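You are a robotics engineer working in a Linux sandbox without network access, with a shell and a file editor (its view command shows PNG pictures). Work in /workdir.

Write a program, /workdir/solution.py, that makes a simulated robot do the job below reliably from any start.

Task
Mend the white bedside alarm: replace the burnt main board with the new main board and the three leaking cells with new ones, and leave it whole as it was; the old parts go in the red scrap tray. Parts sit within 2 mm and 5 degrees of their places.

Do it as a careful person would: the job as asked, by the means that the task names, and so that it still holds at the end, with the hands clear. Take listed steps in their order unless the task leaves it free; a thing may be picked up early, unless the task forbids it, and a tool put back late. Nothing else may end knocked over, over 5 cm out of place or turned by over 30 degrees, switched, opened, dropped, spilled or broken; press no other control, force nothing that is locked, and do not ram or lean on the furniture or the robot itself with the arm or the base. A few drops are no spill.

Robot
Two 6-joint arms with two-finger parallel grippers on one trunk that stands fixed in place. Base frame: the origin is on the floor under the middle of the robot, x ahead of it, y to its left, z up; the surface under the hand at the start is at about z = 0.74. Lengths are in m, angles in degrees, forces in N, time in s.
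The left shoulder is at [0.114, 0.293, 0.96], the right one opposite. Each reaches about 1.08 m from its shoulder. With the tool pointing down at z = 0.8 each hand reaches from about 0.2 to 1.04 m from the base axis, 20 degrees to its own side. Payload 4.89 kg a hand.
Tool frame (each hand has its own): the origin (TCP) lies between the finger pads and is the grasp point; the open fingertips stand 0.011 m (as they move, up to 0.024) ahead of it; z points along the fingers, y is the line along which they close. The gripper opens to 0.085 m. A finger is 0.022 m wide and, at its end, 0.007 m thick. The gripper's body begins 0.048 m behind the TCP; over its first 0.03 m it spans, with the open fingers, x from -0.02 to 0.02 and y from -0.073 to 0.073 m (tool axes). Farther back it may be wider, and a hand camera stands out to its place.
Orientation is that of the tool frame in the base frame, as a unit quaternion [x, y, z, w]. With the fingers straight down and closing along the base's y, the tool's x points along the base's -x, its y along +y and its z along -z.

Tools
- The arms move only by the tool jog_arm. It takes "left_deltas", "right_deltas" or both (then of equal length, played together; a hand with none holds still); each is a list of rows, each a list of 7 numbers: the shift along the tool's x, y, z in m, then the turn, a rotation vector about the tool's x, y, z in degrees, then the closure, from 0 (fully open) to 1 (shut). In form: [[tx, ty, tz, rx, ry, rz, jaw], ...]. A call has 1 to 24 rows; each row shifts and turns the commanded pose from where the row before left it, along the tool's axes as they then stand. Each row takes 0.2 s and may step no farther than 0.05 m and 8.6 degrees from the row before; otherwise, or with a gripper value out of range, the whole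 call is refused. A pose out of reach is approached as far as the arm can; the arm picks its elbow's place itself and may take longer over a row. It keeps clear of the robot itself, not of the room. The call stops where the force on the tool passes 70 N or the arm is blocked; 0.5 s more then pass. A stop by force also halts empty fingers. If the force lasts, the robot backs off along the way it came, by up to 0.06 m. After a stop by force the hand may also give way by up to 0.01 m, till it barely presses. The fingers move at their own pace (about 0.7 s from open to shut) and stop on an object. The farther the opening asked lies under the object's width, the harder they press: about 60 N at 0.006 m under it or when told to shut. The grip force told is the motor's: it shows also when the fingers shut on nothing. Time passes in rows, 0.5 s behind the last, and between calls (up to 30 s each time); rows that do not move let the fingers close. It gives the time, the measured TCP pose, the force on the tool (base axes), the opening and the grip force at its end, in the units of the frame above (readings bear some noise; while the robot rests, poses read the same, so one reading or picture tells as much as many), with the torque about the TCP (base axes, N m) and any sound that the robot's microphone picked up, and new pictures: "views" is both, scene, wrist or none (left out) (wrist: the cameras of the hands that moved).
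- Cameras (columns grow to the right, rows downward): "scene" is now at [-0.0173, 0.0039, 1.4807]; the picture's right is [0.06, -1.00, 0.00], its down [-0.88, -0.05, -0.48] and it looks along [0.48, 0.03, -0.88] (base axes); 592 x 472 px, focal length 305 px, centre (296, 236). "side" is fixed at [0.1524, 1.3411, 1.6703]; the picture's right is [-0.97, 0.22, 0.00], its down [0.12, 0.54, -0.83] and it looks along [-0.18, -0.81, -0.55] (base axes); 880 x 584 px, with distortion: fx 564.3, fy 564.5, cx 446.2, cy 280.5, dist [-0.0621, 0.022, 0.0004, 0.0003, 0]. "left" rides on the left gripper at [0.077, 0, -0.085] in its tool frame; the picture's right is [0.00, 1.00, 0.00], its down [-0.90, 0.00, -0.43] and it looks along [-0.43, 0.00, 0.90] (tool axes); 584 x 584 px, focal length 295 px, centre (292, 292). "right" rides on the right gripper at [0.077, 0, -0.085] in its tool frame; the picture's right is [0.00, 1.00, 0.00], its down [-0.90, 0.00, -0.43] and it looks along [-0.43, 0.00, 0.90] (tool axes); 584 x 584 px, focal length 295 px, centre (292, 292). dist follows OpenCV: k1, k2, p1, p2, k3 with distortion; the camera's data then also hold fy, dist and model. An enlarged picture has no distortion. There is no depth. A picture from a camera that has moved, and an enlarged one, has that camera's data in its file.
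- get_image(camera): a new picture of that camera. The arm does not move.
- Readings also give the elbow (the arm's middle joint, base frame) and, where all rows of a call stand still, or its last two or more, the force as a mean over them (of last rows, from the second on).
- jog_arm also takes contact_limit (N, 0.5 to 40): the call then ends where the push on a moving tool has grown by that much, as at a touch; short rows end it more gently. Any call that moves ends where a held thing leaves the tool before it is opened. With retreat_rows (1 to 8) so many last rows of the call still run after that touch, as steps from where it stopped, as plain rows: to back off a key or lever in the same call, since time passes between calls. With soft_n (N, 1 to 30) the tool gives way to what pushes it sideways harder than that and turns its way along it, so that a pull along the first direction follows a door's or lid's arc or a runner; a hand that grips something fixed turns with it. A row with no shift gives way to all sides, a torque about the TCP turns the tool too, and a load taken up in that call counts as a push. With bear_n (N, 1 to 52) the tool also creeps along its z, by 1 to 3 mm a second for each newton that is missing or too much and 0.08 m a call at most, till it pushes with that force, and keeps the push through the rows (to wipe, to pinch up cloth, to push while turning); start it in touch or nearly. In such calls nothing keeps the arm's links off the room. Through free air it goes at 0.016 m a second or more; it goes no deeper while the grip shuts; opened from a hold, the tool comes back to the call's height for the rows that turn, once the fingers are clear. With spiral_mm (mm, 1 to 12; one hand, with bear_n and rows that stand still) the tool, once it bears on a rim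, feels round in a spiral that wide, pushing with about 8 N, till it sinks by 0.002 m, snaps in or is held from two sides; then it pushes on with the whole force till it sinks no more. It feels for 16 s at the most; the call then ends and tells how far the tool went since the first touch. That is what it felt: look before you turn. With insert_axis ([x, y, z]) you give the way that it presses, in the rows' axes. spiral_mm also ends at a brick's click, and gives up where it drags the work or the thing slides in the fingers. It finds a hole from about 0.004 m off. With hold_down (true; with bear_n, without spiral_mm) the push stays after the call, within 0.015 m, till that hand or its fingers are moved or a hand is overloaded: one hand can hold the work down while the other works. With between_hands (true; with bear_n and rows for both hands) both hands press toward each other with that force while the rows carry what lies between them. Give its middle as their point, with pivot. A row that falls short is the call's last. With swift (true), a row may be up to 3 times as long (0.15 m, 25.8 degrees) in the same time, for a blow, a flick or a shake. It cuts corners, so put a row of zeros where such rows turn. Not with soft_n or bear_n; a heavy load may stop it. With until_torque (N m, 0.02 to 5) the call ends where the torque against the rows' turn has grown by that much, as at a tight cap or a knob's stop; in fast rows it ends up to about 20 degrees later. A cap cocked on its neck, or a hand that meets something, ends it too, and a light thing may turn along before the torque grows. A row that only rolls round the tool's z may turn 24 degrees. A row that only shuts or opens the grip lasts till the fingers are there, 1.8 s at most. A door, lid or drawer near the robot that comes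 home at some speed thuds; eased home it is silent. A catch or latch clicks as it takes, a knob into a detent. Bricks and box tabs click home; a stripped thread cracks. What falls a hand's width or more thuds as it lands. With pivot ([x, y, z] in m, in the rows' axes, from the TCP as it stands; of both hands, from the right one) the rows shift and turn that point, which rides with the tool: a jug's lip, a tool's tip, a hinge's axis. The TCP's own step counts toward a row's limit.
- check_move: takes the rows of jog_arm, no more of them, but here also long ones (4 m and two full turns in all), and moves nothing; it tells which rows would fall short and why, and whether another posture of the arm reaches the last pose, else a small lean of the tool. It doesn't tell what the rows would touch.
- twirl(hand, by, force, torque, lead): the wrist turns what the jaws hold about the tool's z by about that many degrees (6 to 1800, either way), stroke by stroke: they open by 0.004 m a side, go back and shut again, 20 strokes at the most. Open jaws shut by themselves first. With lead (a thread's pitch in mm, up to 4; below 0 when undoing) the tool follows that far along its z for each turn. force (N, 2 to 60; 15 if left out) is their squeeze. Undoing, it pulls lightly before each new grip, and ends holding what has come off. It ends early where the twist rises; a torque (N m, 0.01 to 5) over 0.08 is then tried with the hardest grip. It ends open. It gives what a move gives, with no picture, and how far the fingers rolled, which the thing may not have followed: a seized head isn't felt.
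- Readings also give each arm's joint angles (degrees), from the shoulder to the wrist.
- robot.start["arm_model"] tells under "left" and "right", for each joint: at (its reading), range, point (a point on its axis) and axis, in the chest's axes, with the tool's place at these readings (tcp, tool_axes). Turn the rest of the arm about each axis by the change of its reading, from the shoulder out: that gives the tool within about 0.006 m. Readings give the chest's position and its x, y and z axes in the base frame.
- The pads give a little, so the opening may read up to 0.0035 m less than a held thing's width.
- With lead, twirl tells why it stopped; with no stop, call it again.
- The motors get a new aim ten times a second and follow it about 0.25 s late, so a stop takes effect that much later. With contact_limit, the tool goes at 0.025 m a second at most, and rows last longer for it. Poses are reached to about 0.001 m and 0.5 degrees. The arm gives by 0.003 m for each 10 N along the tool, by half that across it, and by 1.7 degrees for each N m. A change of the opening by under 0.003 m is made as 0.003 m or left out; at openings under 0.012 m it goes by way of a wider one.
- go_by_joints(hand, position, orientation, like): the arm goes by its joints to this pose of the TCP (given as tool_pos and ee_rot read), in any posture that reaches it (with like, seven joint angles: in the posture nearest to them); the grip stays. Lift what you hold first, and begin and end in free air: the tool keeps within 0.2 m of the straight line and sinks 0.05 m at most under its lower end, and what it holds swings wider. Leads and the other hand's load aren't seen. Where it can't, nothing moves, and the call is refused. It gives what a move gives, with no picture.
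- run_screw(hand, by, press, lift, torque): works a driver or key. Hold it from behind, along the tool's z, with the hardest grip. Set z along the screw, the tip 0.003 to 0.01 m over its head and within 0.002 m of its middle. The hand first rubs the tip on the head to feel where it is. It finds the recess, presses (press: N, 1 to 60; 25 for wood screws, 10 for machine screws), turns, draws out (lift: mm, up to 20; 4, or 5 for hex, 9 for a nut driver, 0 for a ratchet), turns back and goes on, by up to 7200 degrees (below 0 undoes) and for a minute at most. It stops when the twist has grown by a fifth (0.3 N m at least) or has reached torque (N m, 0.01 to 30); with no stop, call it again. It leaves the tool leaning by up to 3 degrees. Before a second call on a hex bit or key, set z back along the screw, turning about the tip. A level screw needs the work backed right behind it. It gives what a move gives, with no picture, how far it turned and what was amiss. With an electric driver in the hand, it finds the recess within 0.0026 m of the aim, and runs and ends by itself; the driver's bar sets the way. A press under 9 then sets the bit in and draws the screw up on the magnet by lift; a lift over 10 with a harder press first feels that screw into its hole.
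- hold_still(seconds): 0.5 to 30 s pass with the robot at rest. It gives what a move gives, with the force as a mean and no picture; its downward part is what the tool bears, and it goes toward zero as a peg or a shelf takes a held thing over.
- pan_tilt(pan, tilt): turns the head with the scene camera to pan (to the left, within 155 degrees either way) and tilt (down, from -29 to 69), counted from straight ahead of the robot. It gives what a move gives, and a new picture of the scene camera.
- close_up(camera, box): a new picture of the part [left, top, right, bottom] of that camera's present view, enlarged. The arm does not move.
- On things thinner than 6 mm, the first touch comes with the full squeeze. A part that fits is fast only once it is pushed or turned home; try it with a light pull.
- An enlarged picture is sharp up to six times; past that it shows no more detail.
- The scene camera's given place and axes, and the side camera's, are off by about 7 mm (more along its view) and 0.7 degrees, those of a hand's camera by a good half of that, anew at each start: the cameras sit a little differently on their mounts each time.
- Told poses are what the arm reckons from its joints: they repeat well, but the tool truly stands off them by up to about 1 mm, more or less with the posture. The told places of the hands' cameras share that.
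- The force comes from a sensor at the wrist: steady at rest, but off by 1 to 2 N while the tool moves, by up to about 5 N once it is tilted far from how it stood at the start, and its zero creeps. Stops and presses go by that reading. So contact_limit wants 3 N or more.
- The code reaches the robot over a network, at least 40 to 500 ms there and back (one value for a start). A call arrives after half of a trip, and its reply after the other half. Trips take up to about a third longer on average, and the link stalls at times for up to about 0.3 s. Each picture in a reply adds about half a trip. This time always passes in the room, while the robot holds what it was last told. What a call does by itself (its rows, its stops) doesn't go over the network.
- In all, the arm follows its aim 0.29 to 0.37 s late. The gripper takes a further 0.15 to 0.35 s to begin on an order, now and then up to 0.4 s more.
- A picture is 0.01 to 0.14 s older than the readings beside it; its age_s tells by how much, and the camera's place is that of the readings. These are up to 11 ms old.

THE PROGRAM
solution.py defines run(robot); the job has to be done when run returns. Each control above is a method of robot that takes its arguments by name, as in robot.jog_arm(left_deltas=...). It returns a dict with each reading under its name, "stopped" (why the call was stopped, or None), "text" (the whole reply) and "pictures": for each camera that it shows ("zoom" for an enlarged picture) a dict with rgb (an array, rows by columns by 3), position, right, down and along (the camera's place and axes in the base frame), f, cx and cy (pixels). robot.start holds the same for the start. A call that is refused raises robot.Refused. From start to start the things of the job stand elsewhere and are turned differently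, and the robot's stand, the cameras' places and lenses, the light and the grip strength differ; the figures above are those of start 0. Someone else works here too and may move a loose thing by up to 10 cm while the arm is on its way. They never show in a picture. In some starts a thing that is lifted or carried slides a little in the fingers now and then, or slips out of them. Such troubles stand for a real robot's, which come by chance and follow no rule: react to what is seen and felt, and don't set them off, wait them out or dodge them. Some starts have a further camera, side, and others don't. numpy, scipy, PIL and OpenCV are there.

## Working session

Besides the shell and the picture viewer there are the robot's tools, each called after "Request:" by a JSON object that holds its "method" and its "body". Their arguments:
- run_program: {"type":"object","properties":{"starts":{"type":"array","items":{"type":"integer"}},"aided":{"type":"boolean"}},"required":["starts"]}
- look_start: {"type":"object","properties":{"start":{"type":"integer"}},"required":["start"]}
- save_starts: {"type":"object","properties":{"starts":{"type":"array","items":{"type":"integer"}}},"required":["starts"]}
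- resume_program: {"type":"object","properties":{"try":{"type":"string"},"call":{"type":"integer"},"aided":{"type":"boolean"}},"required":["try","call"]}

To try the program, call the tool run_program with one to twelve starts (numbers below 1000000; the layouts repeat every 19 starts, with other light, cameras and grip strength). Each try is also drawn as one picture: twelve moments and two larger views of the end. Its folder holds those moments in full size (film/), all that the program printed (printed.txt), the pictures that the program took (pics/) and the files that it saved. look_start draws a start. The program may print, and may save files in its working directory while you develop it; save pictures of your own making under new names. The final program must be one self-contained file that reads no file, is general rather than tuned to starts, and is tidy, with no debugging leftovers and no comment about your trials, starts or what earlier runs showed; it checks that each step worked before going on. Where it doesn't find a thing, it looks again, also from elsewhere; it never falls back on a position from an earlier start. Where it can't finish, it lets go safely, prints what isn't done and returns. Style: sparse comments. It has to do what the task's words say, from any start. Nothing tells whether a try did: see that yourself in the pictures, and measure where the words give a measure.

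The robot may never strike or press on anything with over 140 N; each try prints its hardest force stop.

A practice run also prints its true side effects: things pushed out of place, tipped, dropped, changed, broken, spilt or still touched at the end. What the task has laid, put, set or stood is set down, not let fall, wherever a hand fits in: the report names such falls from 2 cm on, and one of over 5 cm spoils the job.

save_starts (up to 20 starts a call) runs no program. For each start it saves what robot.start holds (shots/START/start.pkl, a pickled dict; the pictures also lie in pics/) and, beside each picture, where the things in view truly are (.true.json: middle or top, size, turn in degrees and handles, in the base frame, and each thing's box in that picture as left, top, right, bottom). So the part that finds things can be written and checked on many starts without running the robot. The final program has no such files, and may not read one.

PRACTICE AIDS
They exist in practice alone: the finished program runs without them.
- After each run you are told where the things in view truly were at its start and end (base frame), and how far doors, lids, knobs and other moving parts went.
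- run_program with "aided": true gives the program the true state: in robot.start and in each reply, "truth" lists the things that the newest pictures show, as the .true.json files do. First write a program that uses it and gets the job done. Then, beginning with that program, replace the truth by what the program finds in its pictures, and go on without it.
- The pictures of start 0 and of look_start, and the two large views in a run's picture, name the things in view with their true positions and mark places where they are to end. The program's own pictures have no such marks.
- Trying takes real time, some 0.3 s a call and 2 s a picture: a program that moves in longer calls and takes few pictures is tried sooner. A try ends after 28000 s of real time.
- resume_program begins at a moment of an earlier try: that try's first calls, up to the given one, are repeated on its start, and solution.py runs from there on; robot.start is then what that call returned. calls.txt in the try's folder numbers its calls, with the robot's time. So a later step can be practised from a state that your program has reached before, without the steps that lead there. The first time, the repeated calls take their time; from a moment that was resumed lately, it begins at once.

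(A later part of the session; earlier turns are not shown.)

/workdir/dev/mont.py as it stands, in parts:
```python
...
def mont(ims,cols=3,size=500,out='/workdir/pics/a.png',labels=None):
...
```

```bash
cd /workdir && ls && cat dev/base.py && cat dev/kin.py && cat dev/mont.py && ls runs
```

```text
dev
pics
runs
shots
solution.py
start0
import numpy as np, cv2
from scipy.spatial.transform import Rotation as Rot

def down(yaw, tilt=0.0):
    """Tool pointing down; yaw 0 closes along base y."""
    return (Rot.from_euler('z', yaw, degrees=True) * Rot.from_quat([0, 1, 0, 0]) * Rot.from_euler('y', tilt, degrees=True)).as_matrix()

class Bot:
    def __init__(s, robot):
        s.r = robot; s.last = robot.start
        s.jaw = {'left': 0.0, 'right': 0.0}
    def pose(s, h):
        return np.array(s.last[h + '_tool_pos']), Rot.from_quat(s.last[h + '_ee_rot']).as_matrix()
    def call(s, name, **k):
        s.last = getattr(s.r, name)(**k); return s.last
    def rows(s, h, p, R, jaw, step, turn=8.0, start=None):
        p0, R0 = start or s.pose(h)
        rv = Rot.from_matrix(R0.T @ R).as_rotvec()
        n = max(1, int(np.ceil(max(np.linalg.norm(p - p0) / step, np.degrees(np.linalg.norm(rv)) / turn))))
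        out = []
        for i in range(n):
            Ri = R0 @ Rot.from_rotvec(rv * i / n).as_matrix()
            out.append([*(Ri.T @ (p - p0) / n), *np.degrees(rv / n), jaw])
        return [[float(v) for v in r] for r in out]
    def move(s, h, p=None, R=None, jaw=None, step=0.04, **k):
        p0, R0 = s.pose(h)
        p = p0 if p is None else np.array(p, float); R = R0 if R is None else R
        if jaw is not None: s.jaw[h] = jaw
        rows = s.rows(h, p, R, s.jaw[h], step)
        while rows:
            s.call('jog_arm', **{h + '_deltas': rows[:24]}, **k); rows = rows[24:]
            if s.last['stopped']: print('STOP', s.last['stopped']); break
        return s.last
    def show(s, h, tag=''):
        l = s.last
        print(tag, 't', l['t'], l[h + '_tool_pos'], l[h + '_ee_rot'], 'F', l[h + '_force'], 'M', l[h + '_moment'], 'w', l[h + '_gripper_width'], l[h + '_gripper_force'], (l['stopped'] or '')[:110],
              [x for x in l['text'].split('\n') if not x.startswith(('left', 'right', 'chest', 'head', 't:', 'stopped'))])
def truth(rep, name):
    t = rep['truth']
    if isinstance(t, dict): t = t.get('things', t)
    return [x for x in t if x['name'] == name]
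def tip(w):
    s = np.sin(np.radians(-5.4)) + w / 2 / 0.05715
    return 0.011 + 0.05715 * (np.sqrt(1 - s * s) - np.cos(np.radians(40.6)))
def jawof(w): return float(np.clip(1 - w / 0.0855, 0, 1))
class Frame:
    def __init__(s, x, y, yaw):
        s.o = np.array([x, y, 0.]); s.yaw = yaw; s.R = Rot.from_euler('z', yaw, degrees=True).as_matrix()
    def __call__(s, u, v, z): return s.o + s.R @ [u, v, z]
def tr(robot, cam='side'):
    r = robot.get_image(camera=cam)
    print('  TRUTH', [(t['name'], t.get('centre'), t.get('yaw'), t.get('tilt')) for t in r['truth'] if any(k in t['name'] for k in ('cell', 'clock', 'main', 'lid'))])
    return r
def look(b, h, c, R, dist=0.13, zoom=None):
    ax = R @ np.array([-0.43, 0, 0.9])
    b.move(h, c - ax * dist - R @ np.array([0.077, 0, -0.085]), R, views='wrist')
    if zoom: b.r.close_up(camera=h, box=zoom)
def goto(b, h, p, R, n=2, **k):
    b.move(h, p, R, **k)
    for i in range(n):
        q, Q = b.pose(h)
        if np.linalg.norm(q - p) < 0.0003: break
        b.move(h, p, R)
def steps(b, h, d, n, tag, stop=30):
    for i in range(n):
        p, R = b.pose(h); j = b.jaw[h]
        b.call('jog_arm', **{h + '_deltas': [[*map(float, R.T @ [0, 0, d]), 0, 0, 0, j]] + [[0, 0, 0, 0, 0, 0, j]] * 2}); b.show(h, tag)
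        if abs(b.last[h + '_force'][2]) > stop: break
import numpy as np, pickle, json, glob
from scipy.spatial.transform import Rotation as Rot
from base import down, tip, Frame
def turn(a, t):
    K = np.array([[0, -a[2], a[1]], [a[2], 0, -a[0]], [-a[1], a[0], 0]])
    return np.eye(3) + np.sin(t) * K + (1 - np.cos(t)) * K @ K
class Arm:
    def __init__(s, start, h):
        m = start['arm_model'][h]; k = [0, 1, 3, 4, 5, 6]
        c = np.array(start['chest position']); A = np.array(start['chest axes']).T
        s.at = np.array(m['at'])[k]; s.rng = np.array(m['range'])[k]
        s.pt = np.array(m['point'])[k] @ A.T + c; s.ax = np.array(m['axis'])[k] @ A.T
        s.ax /= np.linalg.norm(s.ax, axis=1)[:, None]
        s.tcp = A @ m['tcp'] + c; s.R0 = A @ np.array(m['tool_axes']).T
    def fk(s, q):
        R = np.eye(3); t = np.zeros(3); P = []; Ax = []
        for i in range(6):
            P.append(R @ s.pt[i] + t); Ax.append(R @ s.ax[i])
            Ri = turn(s.ax[i], np.radians(q[i] - s.at[i]))
            t = t + R @ (s.pt[i] - Ri @ s.pt[i]); R = R @ Ri
        return R @ s.tcp + t, R @ s.R0, np.array(P), np.array(Ax)
    def ik(s, p, R, q=None):
        q = np.array(s.at if q is None else q, float)
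        for it in range(60):
            pp, RR, P, Ax = s.fk(q)
            e = np.r_[p - pp, 0.3 * Rot.from_matrix(R @ RR.T).as_rotvec()]
            if np.linalg.norm(e) < 2e-4: return q
            J = np.vstack([np.cross(Ax, pp - P).T, 0.3 * Ax.T])
            d = np.degrees(np.linalg.solve(J.T @ J + 1e-5 * np.eye(6), J.T @ e))
            q += d * min(1, 20 / np.abs(d).max())
        return None
def starts():
    for k in range(19):
        d = pickle.load(open(f'/workdir/shots/{k}/start.pkl', 'rb')); T = {}
        for f in glob.glob(f'/workdir/shots/{k}/pics/*.true.json'):
            for t in json.load(open(f))['things']: T[(t['name'], str(t.get('centre')))] = t
        yield k, d, list(T.values())
import sys,cv2,glob,numpy as np
def mont(ims,cols=3,size=500,out='/workdir/pics/a.png',labels=None):
    o=[]
    for k,i in enumerate(ims):
        s=size/max(i.shape[:2]); i=cv2.resize(i,None,fx=s,fy=s,interpolation=cv2.INTER_AREA if s<1 else cv2.INTER_CUBIC)
        if i.ndim==2: i=cv2.cvtColor(i,cv2.COLOR_GRAY2BGR)
        if labels: cv2.putText(i,str(labels[k]),(3,14),0,0.5,(0,255,255),1)
        o.append(i)
    H=max(i.shape[0] for i in o); W=max(i.shape[1] for i in o)
    o=[cv2.copyMakeBorder(i,0,H-i.shape[0],0,W-i.shape[1],0) for i in o]
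    while len(o)%cols: o.append(o[0]*0)
    cv2.imwrite(out,np.vstack([np.hstack(o[k:k+cols]) for k in range(0,len(o),cols)]))
if __name__=='__main__':
    d=sorted(glob.glob('/workdir/runs/'+sys.argv[1]+'*'))[-1]
    fs=[sorted(glob.glob(f'{d}/pics/{n}*.png'))[0] for n in sys.argv[4:]]
    mont([cv2.imread(f) for f in fs],int(sys.argv[2]),int(sys.argv[3]),labels=[f.split('/')[-1] for f in fs])
002_start0
003_start0
004_start0
005_start0
006_start0
007_start0
008_start0
009_start0
010_start0
011_start0
012_start0
013_start1
013_start10
013_start11
013_start3
013_start5
013_start6
013_start7
013_start9
014_start1
014_start12
014_start14
014_start2
014_start3
014_start7
```

```bash
cd /workdir && cat solution.py; ls -R runs/014_start1 | head -50; cat shots/0/*.true.json | head -80
```

```text
import numpy as np, cv2
from scipy.spatial.transform import Rotation as Rot

def down(yaw, tilt=0.0):
    """Tool pointing down; yaw 0 closes along base y."""
    return (Rot.from_euler('z', yaw, degrees=True) * Rot.from_quat([0, 1, 0, 0]) * Rot.from_euler('y', tilt, degrees=True)).as_matrix()

class Bot:
    def __init__(s, robot):
        s.r = robot; s.last = robot.start
        s.jaw = {'left': 0.0, 'right': 0.0}
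    def pose(s, h):
        return np.array(s.last[h + '_tool_pos']), Rot.from_quat(s.last[h + '_ee_rot']).as_matrix()
    def call(s, name, **k):
        s.last = getattr(s.r, name)(**k); return s.last
    def rows(s, h, p, R, jaw, step, turn=8.0, start=None):
        p0, R0 = start or s.pose(h)
        rv = Rot.from_matrix(R0.T @ R).as_rotvec()
        n = max(1, int(np.ceil(max(np.linalg.norm(p - p0) / step, np.degrees(np.linalg.norm(rv)) / turn))))
        out = []
        for i in range(n):
            Ri = R0 @ Rot.from_rotvec(rv * i / n).as_matrix()
            out.append([*(Ri.T @ (p - p0) / n), *np.degrees(rv / n), jaw])
        return [[float(v) for v in r] for r in out]
    def move(s, h, p=None, R=None, jaw=None, step=0.04, **k):
        p0, R0 = s.pose(h)
        p = p0 if p is None else np.array(p, float); R = R0 if R is None else R
        if jaw is not None: s.jaw[h] = jaw
        rows = s.rows(h, p, R, s.jaw[h], step)
        while rows:
            s.call('jog_arm', **{h + '_deltas': rows[:24]}, **k); rows = rows[24:]
            if s.last['stopped']: print('STOP', s.last['stopped']); break
        return s.last
    def show(s, h, tag=''):
        l = s.last
        print(tag, 't', l['t'], l[h + '_tool_pos'], l[h + '_ee_rot'], 'F', l[h + '_force'], 'M', l[h + '_moment'], 'w', l[h + '_gripper_width'], l[h + '_gripper_force'], (l['stopped'] or '')[:110],
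              [x for x in l['text'].split('\n') if not x.startswith(('left', 'right', 'chest', 'head', 't:', 'stopped'))])
def truth(rep, name):
    t = rep['truth']
    if isinstance(t, dict): t = t.get('things', t)
    return [x for x in t if x['name'] == name]
def tip(w):
    s = np.sin(np.radians(-5.4)) + w / 2 / 0.05715
    return 0.011 + 0.05715 * (np.sqrt(1 - s * s) - np.cos(np.radians(40.6)))
def jawof(w): return float(np.clip(1 - w / 0.0855, 0, 1))
class Frame:
    def __init__(s, x, y, yaw):
        s.o = np.array([x, y, 0.]); s.yaw = yaw; s.R = Rot.from_euler('z', yaw, degrees=True).as_matrix()
    def __call__(s, u, v, z): return s.o + s.R @ [u, v, z]
def tr(robot, cam='side'):
    r = robot.get_image(camera=cam)
    print('  TRUTH', [(t['name'], t.get('centre'), t.get('yaw'), t.get('tilt')) for t in r['truth'] if any(k in t['name'] for k in ('cell', 'clock', 'main', 'lid'))])
    return r
def look(b, h, c, R, dist=0.13, zoom=None):
    ax = R @ np.array([-0.43, 0, 0.9])
    b.move(h, c - ax * dist - R @ np.array([0.077, 0, -0.085]), R, views='wrist')
    if zoom: b.r.close_up(camera=h, box=zoom)
def goto(b, h, p, R, n=2, **k):
    b.move(h, p, R, **k)
    for i in range(n):
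        q, Q = b.pose(h)
        if np.linalg.norm(q - p) < 0.0003: break
        b.move(h, p, R)
def steps(b, h, d, n, tag, stop=30):
    for i in range(n):
        p, R = b.pose(h); j = b.jaw[h]
        b.call('jog_arm', **{h + '_deltas': [[*map(float, R.T @ [0, 0, d]), 0, 0, 0, j]] + [[0, 0, 0, 0, 0, 0, j]] * 2}); b.show(h, tag)
        if abs(b.last[h + '_force'][2]) > stop: break
def shot(robot, cam, pic, pts, out, tag, margin=6):
    d = np.array(pts) - pic['position']
    z = d @ pic['along']; u = pic['cx'] + pic['f'] * (d @ pic['right']) / z; v = pic['cy'] + pic['f'] * (d @ pic['down']) / z
    H, W = pic['rgb'].shape[:2]
    box = [int(max(0, u.min() - margin)), int(max(0, v.min() - margin)), int(min(W, u.max() + margin)), int(min(H, v.max() + margin))]
    r = robot.close_up(camera=cam, box=box); out.append((tag, r['pictures']['zoom']))
def run(robot):
    import pickle
    b = Bot(robot); out = []
    T = robot.start['truth']
    b.move('right', [0.42, -0.48, 1.05], down(0)); b.move('left', [0.42, 0.58, 1.05], down(0))
    r = robot.pan_tilt(pan=0, tilt=58); pic = r['pictures']['scene']; out.append(('scene', pic)); T = r['truth']
    for y0, y1 in ((-0.42, -0.08), (-0.12, 0.22), (0.18, 0.56)):
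        shot(robot, 'scene', pic, [[x, y, 0.751] for x in (0.2, 0.76) for y in (y0, y1)], out, 'tile', 0)
    def view(h, c, yaw, height, rad, tag):
        R = down(yaw); b.move(h, np.array(c) + [0, 0, height] - R @ np.array([0.077, 0, -0.085]), R, views='wrist')
        pic = b.last['pictures'][h]; out.append((tag + '_wide', pic))
        shot(robot, h, pic, [np.array(c) + [rad * np.cos(a), rad * np.sin(a), 0] for a in np.arange(12) * np.pi / 6], out, tag)
    c = [t for t in T if t['name'] == 'clock back shell'][0]
    b.move('right', [0.45, -0.1, 0.95], down(30))
    for a in (90, 180, 0): view('right', c['centre'], c['yaw'] + a, 0.22, 0.085, 'clock')
    b.move('right', None, down(0))
    for t in T:
        if t['name'] == 'new main board': view('right', t['centre'], 0, 0.165, 0.04, 'board')
        if t['name'] == 'new cell': view('right', t['centre'], 0, 0.165, 0.04, 'cell')
        if t['name'] == 'scrap tray':
            R = down(0); b.move('right', np.array(t['centre']) + [0, 0, 0.15] - R @ np.array([0.077, 0, -0.085]), R, views='wrist'); out.append(('tray_wide', b.last['pictures']['right']))
    pickle.dump((T, out), open('data.pkl', 'wb'))
runs/014_start1:
calls.txt
data.pkl
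film
film.png
pics
printed.txt
solution.py

runs/014_start1/film:
00_0s.png
01_5s.png
02_5s.png
03_7s.png
04_7s.png
05_14s.png
06_14s.png
07_23s.png
08_23s.png
09_29s.png
10_29s.png
11_31s.png

runs/014_start1/pics:
000_left.json
000_left.png
000_right.json
000_right.png
000_scene.json
000_scene.png
000_side.json
000_side.png
004_scene.json
004_scene.png
005_zoom.json
005_zoom.png
006_zoom.json
006_zoom.png
007_zoom.json
007_zoom.png
009_right.json
009_right.png
011_zoom.json
011_zoom.png
012_right.json
012_right.png
013_zoom.json
013_zoom.png
014_right.json
014_right.pngcat: 'shots/0/*.true.json': No such file or directory
```

```bash
cd /workdir
cat > dev/d14.py <<'E'
import pickle,glob
def load():
    return {int(f.split('start')[1].split('/')[0]):pickle.load(open(f,'rb')) for f in sorted(glob.glob('/workdir/runs/014_start*/data.pkl'))}
E
cd dev && python3 -c "
from d14 import *; from mont import *
D=load()
for k,(T,o) in D.items(): print(k,[(t,p['rgb'].shape,round(p['f'])) for t,p in o])
T,o=D[1]
for t in T: print(t)
print(o[0][1].keys())
mont([p['rgb'][...,::-1].copy() for t,p in o[:4]],2,700)
"
```

```text
1 [('scene', (472, 592, 3), 270), ('tile', (472, 592, 3), 868), ('tile', (472, 592, 3), 868), ('tile', (472, 592, 3), 868), ('clock_wide', (584, 584, 3), 295), ('clock', (584, 584, 3), 638), ('clock_wide', (584, 584, 3), 295), ('clock', (584, 584, 3), 631), ('clock_wide', (584, 584, 3), 295), ('clock', (584, 584, 3), 626), ('board_wide', (584, 584, 3), 295), ('board', (584, 584, 3), 1832), ('cell_wide', (584, 584, 3), 295), ('cell', (584, 584, 3), 1935), ('cell_wide', (584, 584, 3), 295), ('cell', (584, 584, 3), 2327), ('cell_wide', (584, 584, 3), 295), ('cell', (584, 584, 3), 2425)]
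12 [('scene', (472, 592, 3), 283), ('tile', (472, 592, 3), 873), ('tile', (472, 592, 3), 873), ('tile', (472, 592, 3), 873), ('clock_wide', (584, 584, 3), 295), ('clock', (584, 584, 3), 635), ('clock_wide', (584, 584, 3), 295), ('clock', (584, 584, 3), 633), ('clock_wide', (584, 584, 3), 295), ('clock', (584, 584, 3), 608), ('board_wide', (584, 584, 3), 295), ('board', (584, 584, 3), 906), ('cell_wide', (584, 584, 3), 295), ('cell', (584, 584, 3), 906), ('cell_wide', (584, 584, 3), 295), ('cell', (584, 584, 3), 921), ('cell_wide', (584, 584, 3), 295), ('cell', (584, 584, 3), 906)]
14 [('scene', (472, 592, 3), 248), ('tile', (472, 592, 3), 872), ('tile', (472, 592, 3), 872), ('tile', (472, 592, 3), 872), ('clock_wide', (584, 584, 3), 295), ('clock', (584, 584, 3), 633), ('clock_wide', (584, 584, 3), 295), ('clock', (584, 584, 3), 626), ('clock_wide', (584, 584, 3), 295), ('clock', (584, 584, 3), 700), ('board_wide', (584, 584, 3), 295), ('board', (584, 584, 3), 2074), ('cell_wide', (584, 584, 3), 295), ('cell', (584, 584, 3), 1957), ('cell_wide', (584, 584, 3), 295), ('cell', (584, 584, 3), 2425), ('cell_wide', (584, 584, 3), 295), ('cell', (584, 584, 3), 2296)]
2 [('scene', (472, 592, 3), 223), ('tile', (472, 592, 3), 871), ('tile', (472, 592, 3), 871), ('tile', (472, 592, 3), 871), ('clock_wide', (584, 584, 3), 295), ('clock', (584, 584, 3), 633), ('clock_wide', (584, 584, 3), 295), ('clock', (584, 584, 3), 626), ('clock_wide', (584, 584, 3), 295), ('clock', (584, 584, 3), 626), ('board_wide', (584, 584, 3), 295), ('board', (584, 584, 3), 911), ('cell_wide', (584, 584, 3), 295), ('cell', (584, 584, 3), 906), ('cell_wide', (584, 584, 3), 295), ('cell', (584, 584, 3), 902), ('cell_wide', (584, 584, 3), 295), ('cell', (584, 584, 3), 916)]
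3 [('scene', (472, 592, 3), 226), ('tile', (472, 592, 3), 868), ('tile', (472, 592, 3), 868), ('tile', (472, 592, 3), 868), ('clock_wide', (584, 584, 3), 295), ('clock', (584, 584, 3), 631), ('clock_wide', (584, 584, 3), 295), ('clock', (584, 584, 3), 631), ('clock_wide', (584, 584, 3), 295), ('clock', (584, 584, 3), 631), ('board_wide', (584, 584, 3), 295), ('board', (584, 584, 3), 906), ('cell_wide', (584, 584, 3), 295), ('cell', (584, 584, 3), 906), ('cell_wide', (584, 584, 3), 295), ('cell', (584, 584, 3), 911), ('cell_wide', (584, 584, 3), 295), ('cell', (584, 584, 3), 906)]
7 [('scene', (472, 592, 3), 256), ('tile', (472, 592, 3), 870), ('tile', (472, 592, 3), 870), ('tile', (472, 592, 3), 870), ('clock_wide', (584, 584, 3), 295), ('clock', (584, 584, 3), 633), ('clock_wide', (584, 584, 3), 295), ('clock', (584, 584, 3), 633), ('clock_wide', (584, 584, 3), 295), ('clock', (584, 584, 3), 631), ('board_wide', (584, 584, 3), 295), ('board', (584, 584, 3), 906), ('cell_wide', (584, 584, 3), 295), ('cell', (584, 584, 3), 906), ('cell_wide', (584, 584, 3), 295), ('cell', (584, 584, 3), 906), ('cell_wide', (584, 584, 3), 295), ('cell', (584, 584, 3), 906)]
{'name': 'clock front case', 'centre': [0.413, 0.158, 0.759], 'size': [0.15, 0.074, 0.016], 'yaw': -134.0, 'tilt': 0, 'foot_top_z': [0.751, 0.767]}
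{'name': 'new main board', 'centre': [0.34, -0.017, 0.764], 'size': [0.046, 0.034, 0.01], 'yaw': -90.0, 'tilt': 0, 'foot_top_z': [0.759, 0.769]}
{'name': 'clock back shell', 'centre': [0.411, 0.159, 0.775], 'size': [0.15, 0.07, 0.028], 'yaw': -134.0, 'tilt': 0, 'foot_top_z': [0.761, 0.789]}
{'name': 'new cell', 'centre': [0.283, 0.007, 0.756], 'size': [0.01, 0.044, 0.01], 'yaw': 2.0, 'tilt': 0, 'foot_top_z': [0.751, 0.761]}
{'name': 'new cell', 'centre': [0.232, -0.16, 0.745], 'size': [0.01, 0.044, 0.01], 'yaw': -164.0, 'tilt': 180, 'foot_top_z': [0.74, 0.75]}
{'name': 'new cell', 'centre': [0.432, -0.248, 0.745], 'size': [0.01, 0.044, 0.01], 'yaw': 157.0, 'tilt': 0, 'foot_top_z': [0.74, 0.75]}
{'name': 'battery bay lid', 'centre': [0.402, 0.149, 0.785], 'size': [0.075, 0.055, 0.015], 'yaw': -134.0, 'tilt': 0, 'foot_top_z': [0.777, 0.792]}
{'name': 'red scrap tray', 'top': [0.49, -0.082, 0.755], 'size': [0.16, 0.11], 'yaw': -90.0}
{'name': 'banana plug', 'centre': [0.416, -0.502, 0.746], 'size': [0.011, 0.011, 0.051], 'yaw': 0.0, 'tilt': 90, 'foot_top_z': [0.74, 0.751]}
{'name': 'banana plug', 'centre': [0.454, -0.502, 0.746], 'size': [0.011, 0.011, 0.051], 'yaw': 0.0, 'tilt': 90, 'foot_top_z': [0.74, 0.751]}
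{'name': 'banana plug', 'centre': [0.374, -0.502, 0.746], 'size': [0.011, 0.011, 0.051], 'yaw': 0.0, 'tilt': 90, 'foot_top_z': [0.74, 0.751]}
{'name': 'banana plug', 'centre': [0.336, -0.502, 0.746], 'size': [0.011, 0.011, 0.051], 'yaw': 0.0, 'tilt': 90, 'foot_top_z': [0.74, 0.751]}
{'name': 'jack plug', 'centre': [0.294, -0.503, 0.746], 'size': [0.011, 0.011, 0.049], 'yaw': 0.0, 'tilt': 90, 'foot_top_z': [0.74, 0.751]}
{'name': 'teal t-shirt', 'centre': [0.594, 0.637, 0.776], 'corners': [[0.495, 0.579, 0.776], [0.643, 0.489, 0.762], [0.718, 0.634, 0.742], [0.575, 0.813, 0.749]], 'top_z': 0.853, 'own_corners': [[0.539, 0.592, 0.741], [0.576, 0.708, 0.741], [0.517, 0.637, 0.744], [0.618, 0.557, 0.741]], 'lies_open': 0.14, 'neck': [0.553, 0.557, 0.762]}
{'name': 'patch lead', 'centre': [0.435, -0.613, 0.742], 'corners': [[0.416, -0.527, 0.746], [0.421, -0.683, 0.742], [0.453, -0.681, 0.742], [0.454, -0.527, 0.746]], 'top_z': 0.746}
{'name': 'patch lead', 'centre': [0.355, -0.614, 0.742], 'corners': [[0.336, -0.527, 0.746], [0.34, -0.685, 0.742], [0.372, -0.687, 0.742], [0.374, -0.527, 0.746]], 'top_z': 0.746}
dict_keys(['position', 'right', 'down', 'along', 'f', 'cx', 'cy', 'age_s', 'rgb'])
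```

View /workdir/pics/a.png

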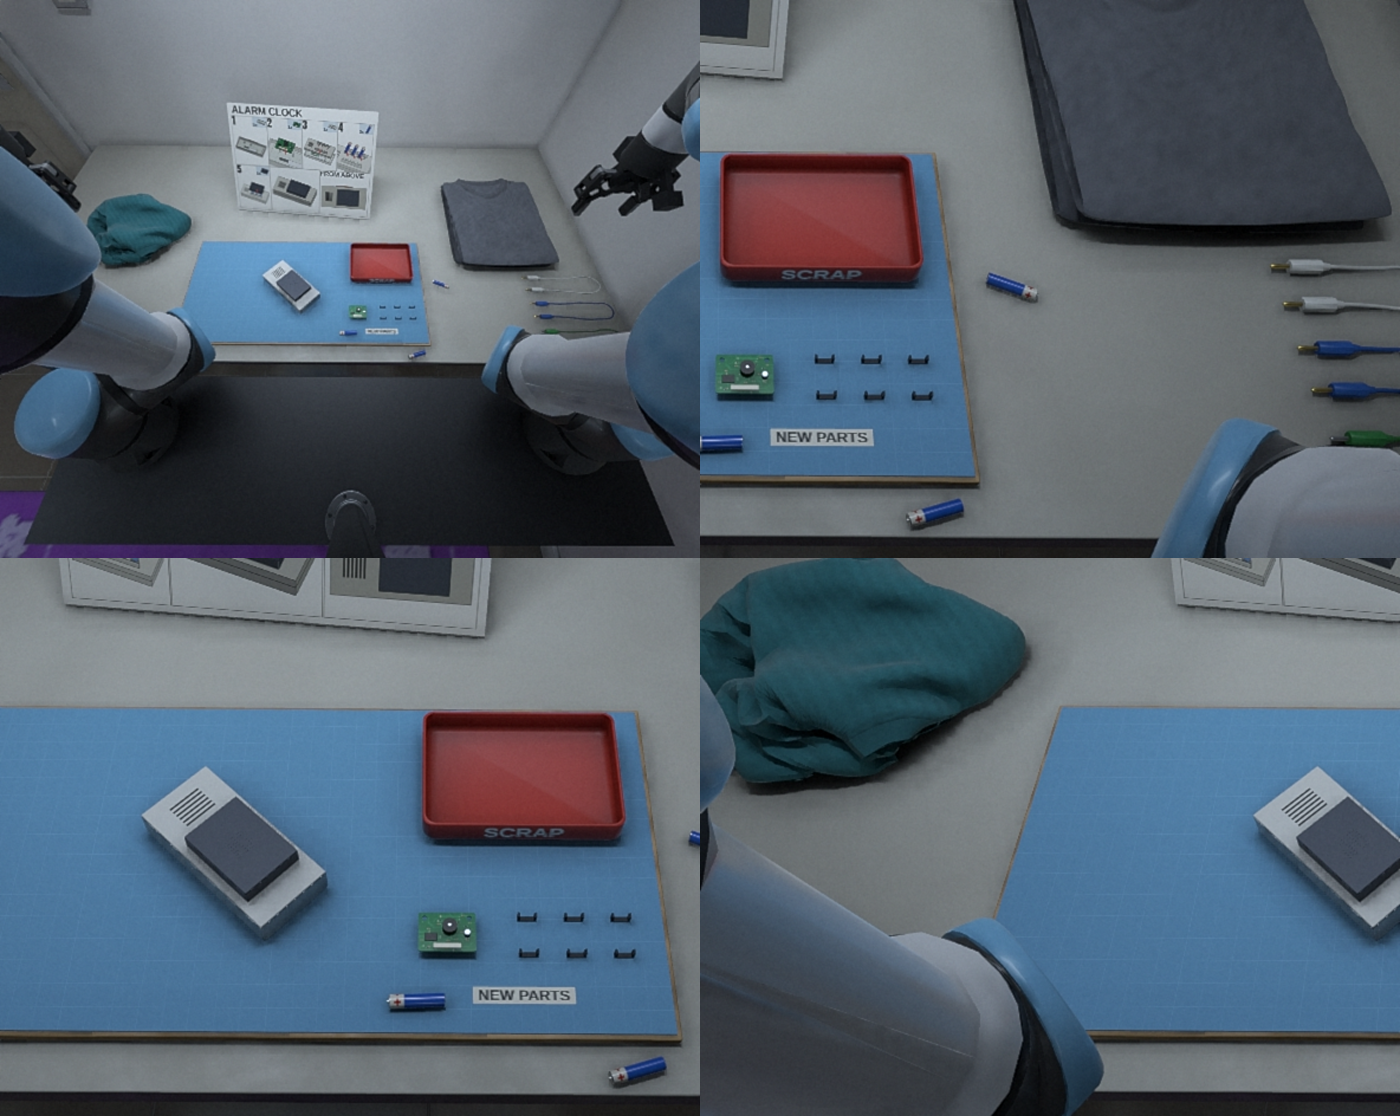

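```bash
cd /workdir/dev && python3 -c "
from d14 import *; from mont import *
D=load()
ims=[];lab=[]
for k in (1,2,7,14):
    for t,p in D[k][1]:
        if t=='clock': ims.append(p['rgb'][...,::-1].copy()); lab.append(k)
mont(ims[:9],3,500,labels=lab)
ims=[];lab=[]
for k in D:
    for t,p in D[k][1]:
        if t in('board','cell'): ims.append(p['rgb'][...,::-1].copy()); lab.append(k)
mont(ims,6,270,out='/workdir/pics/b.png',labels=lab)
"
```

```text
(no output)
```

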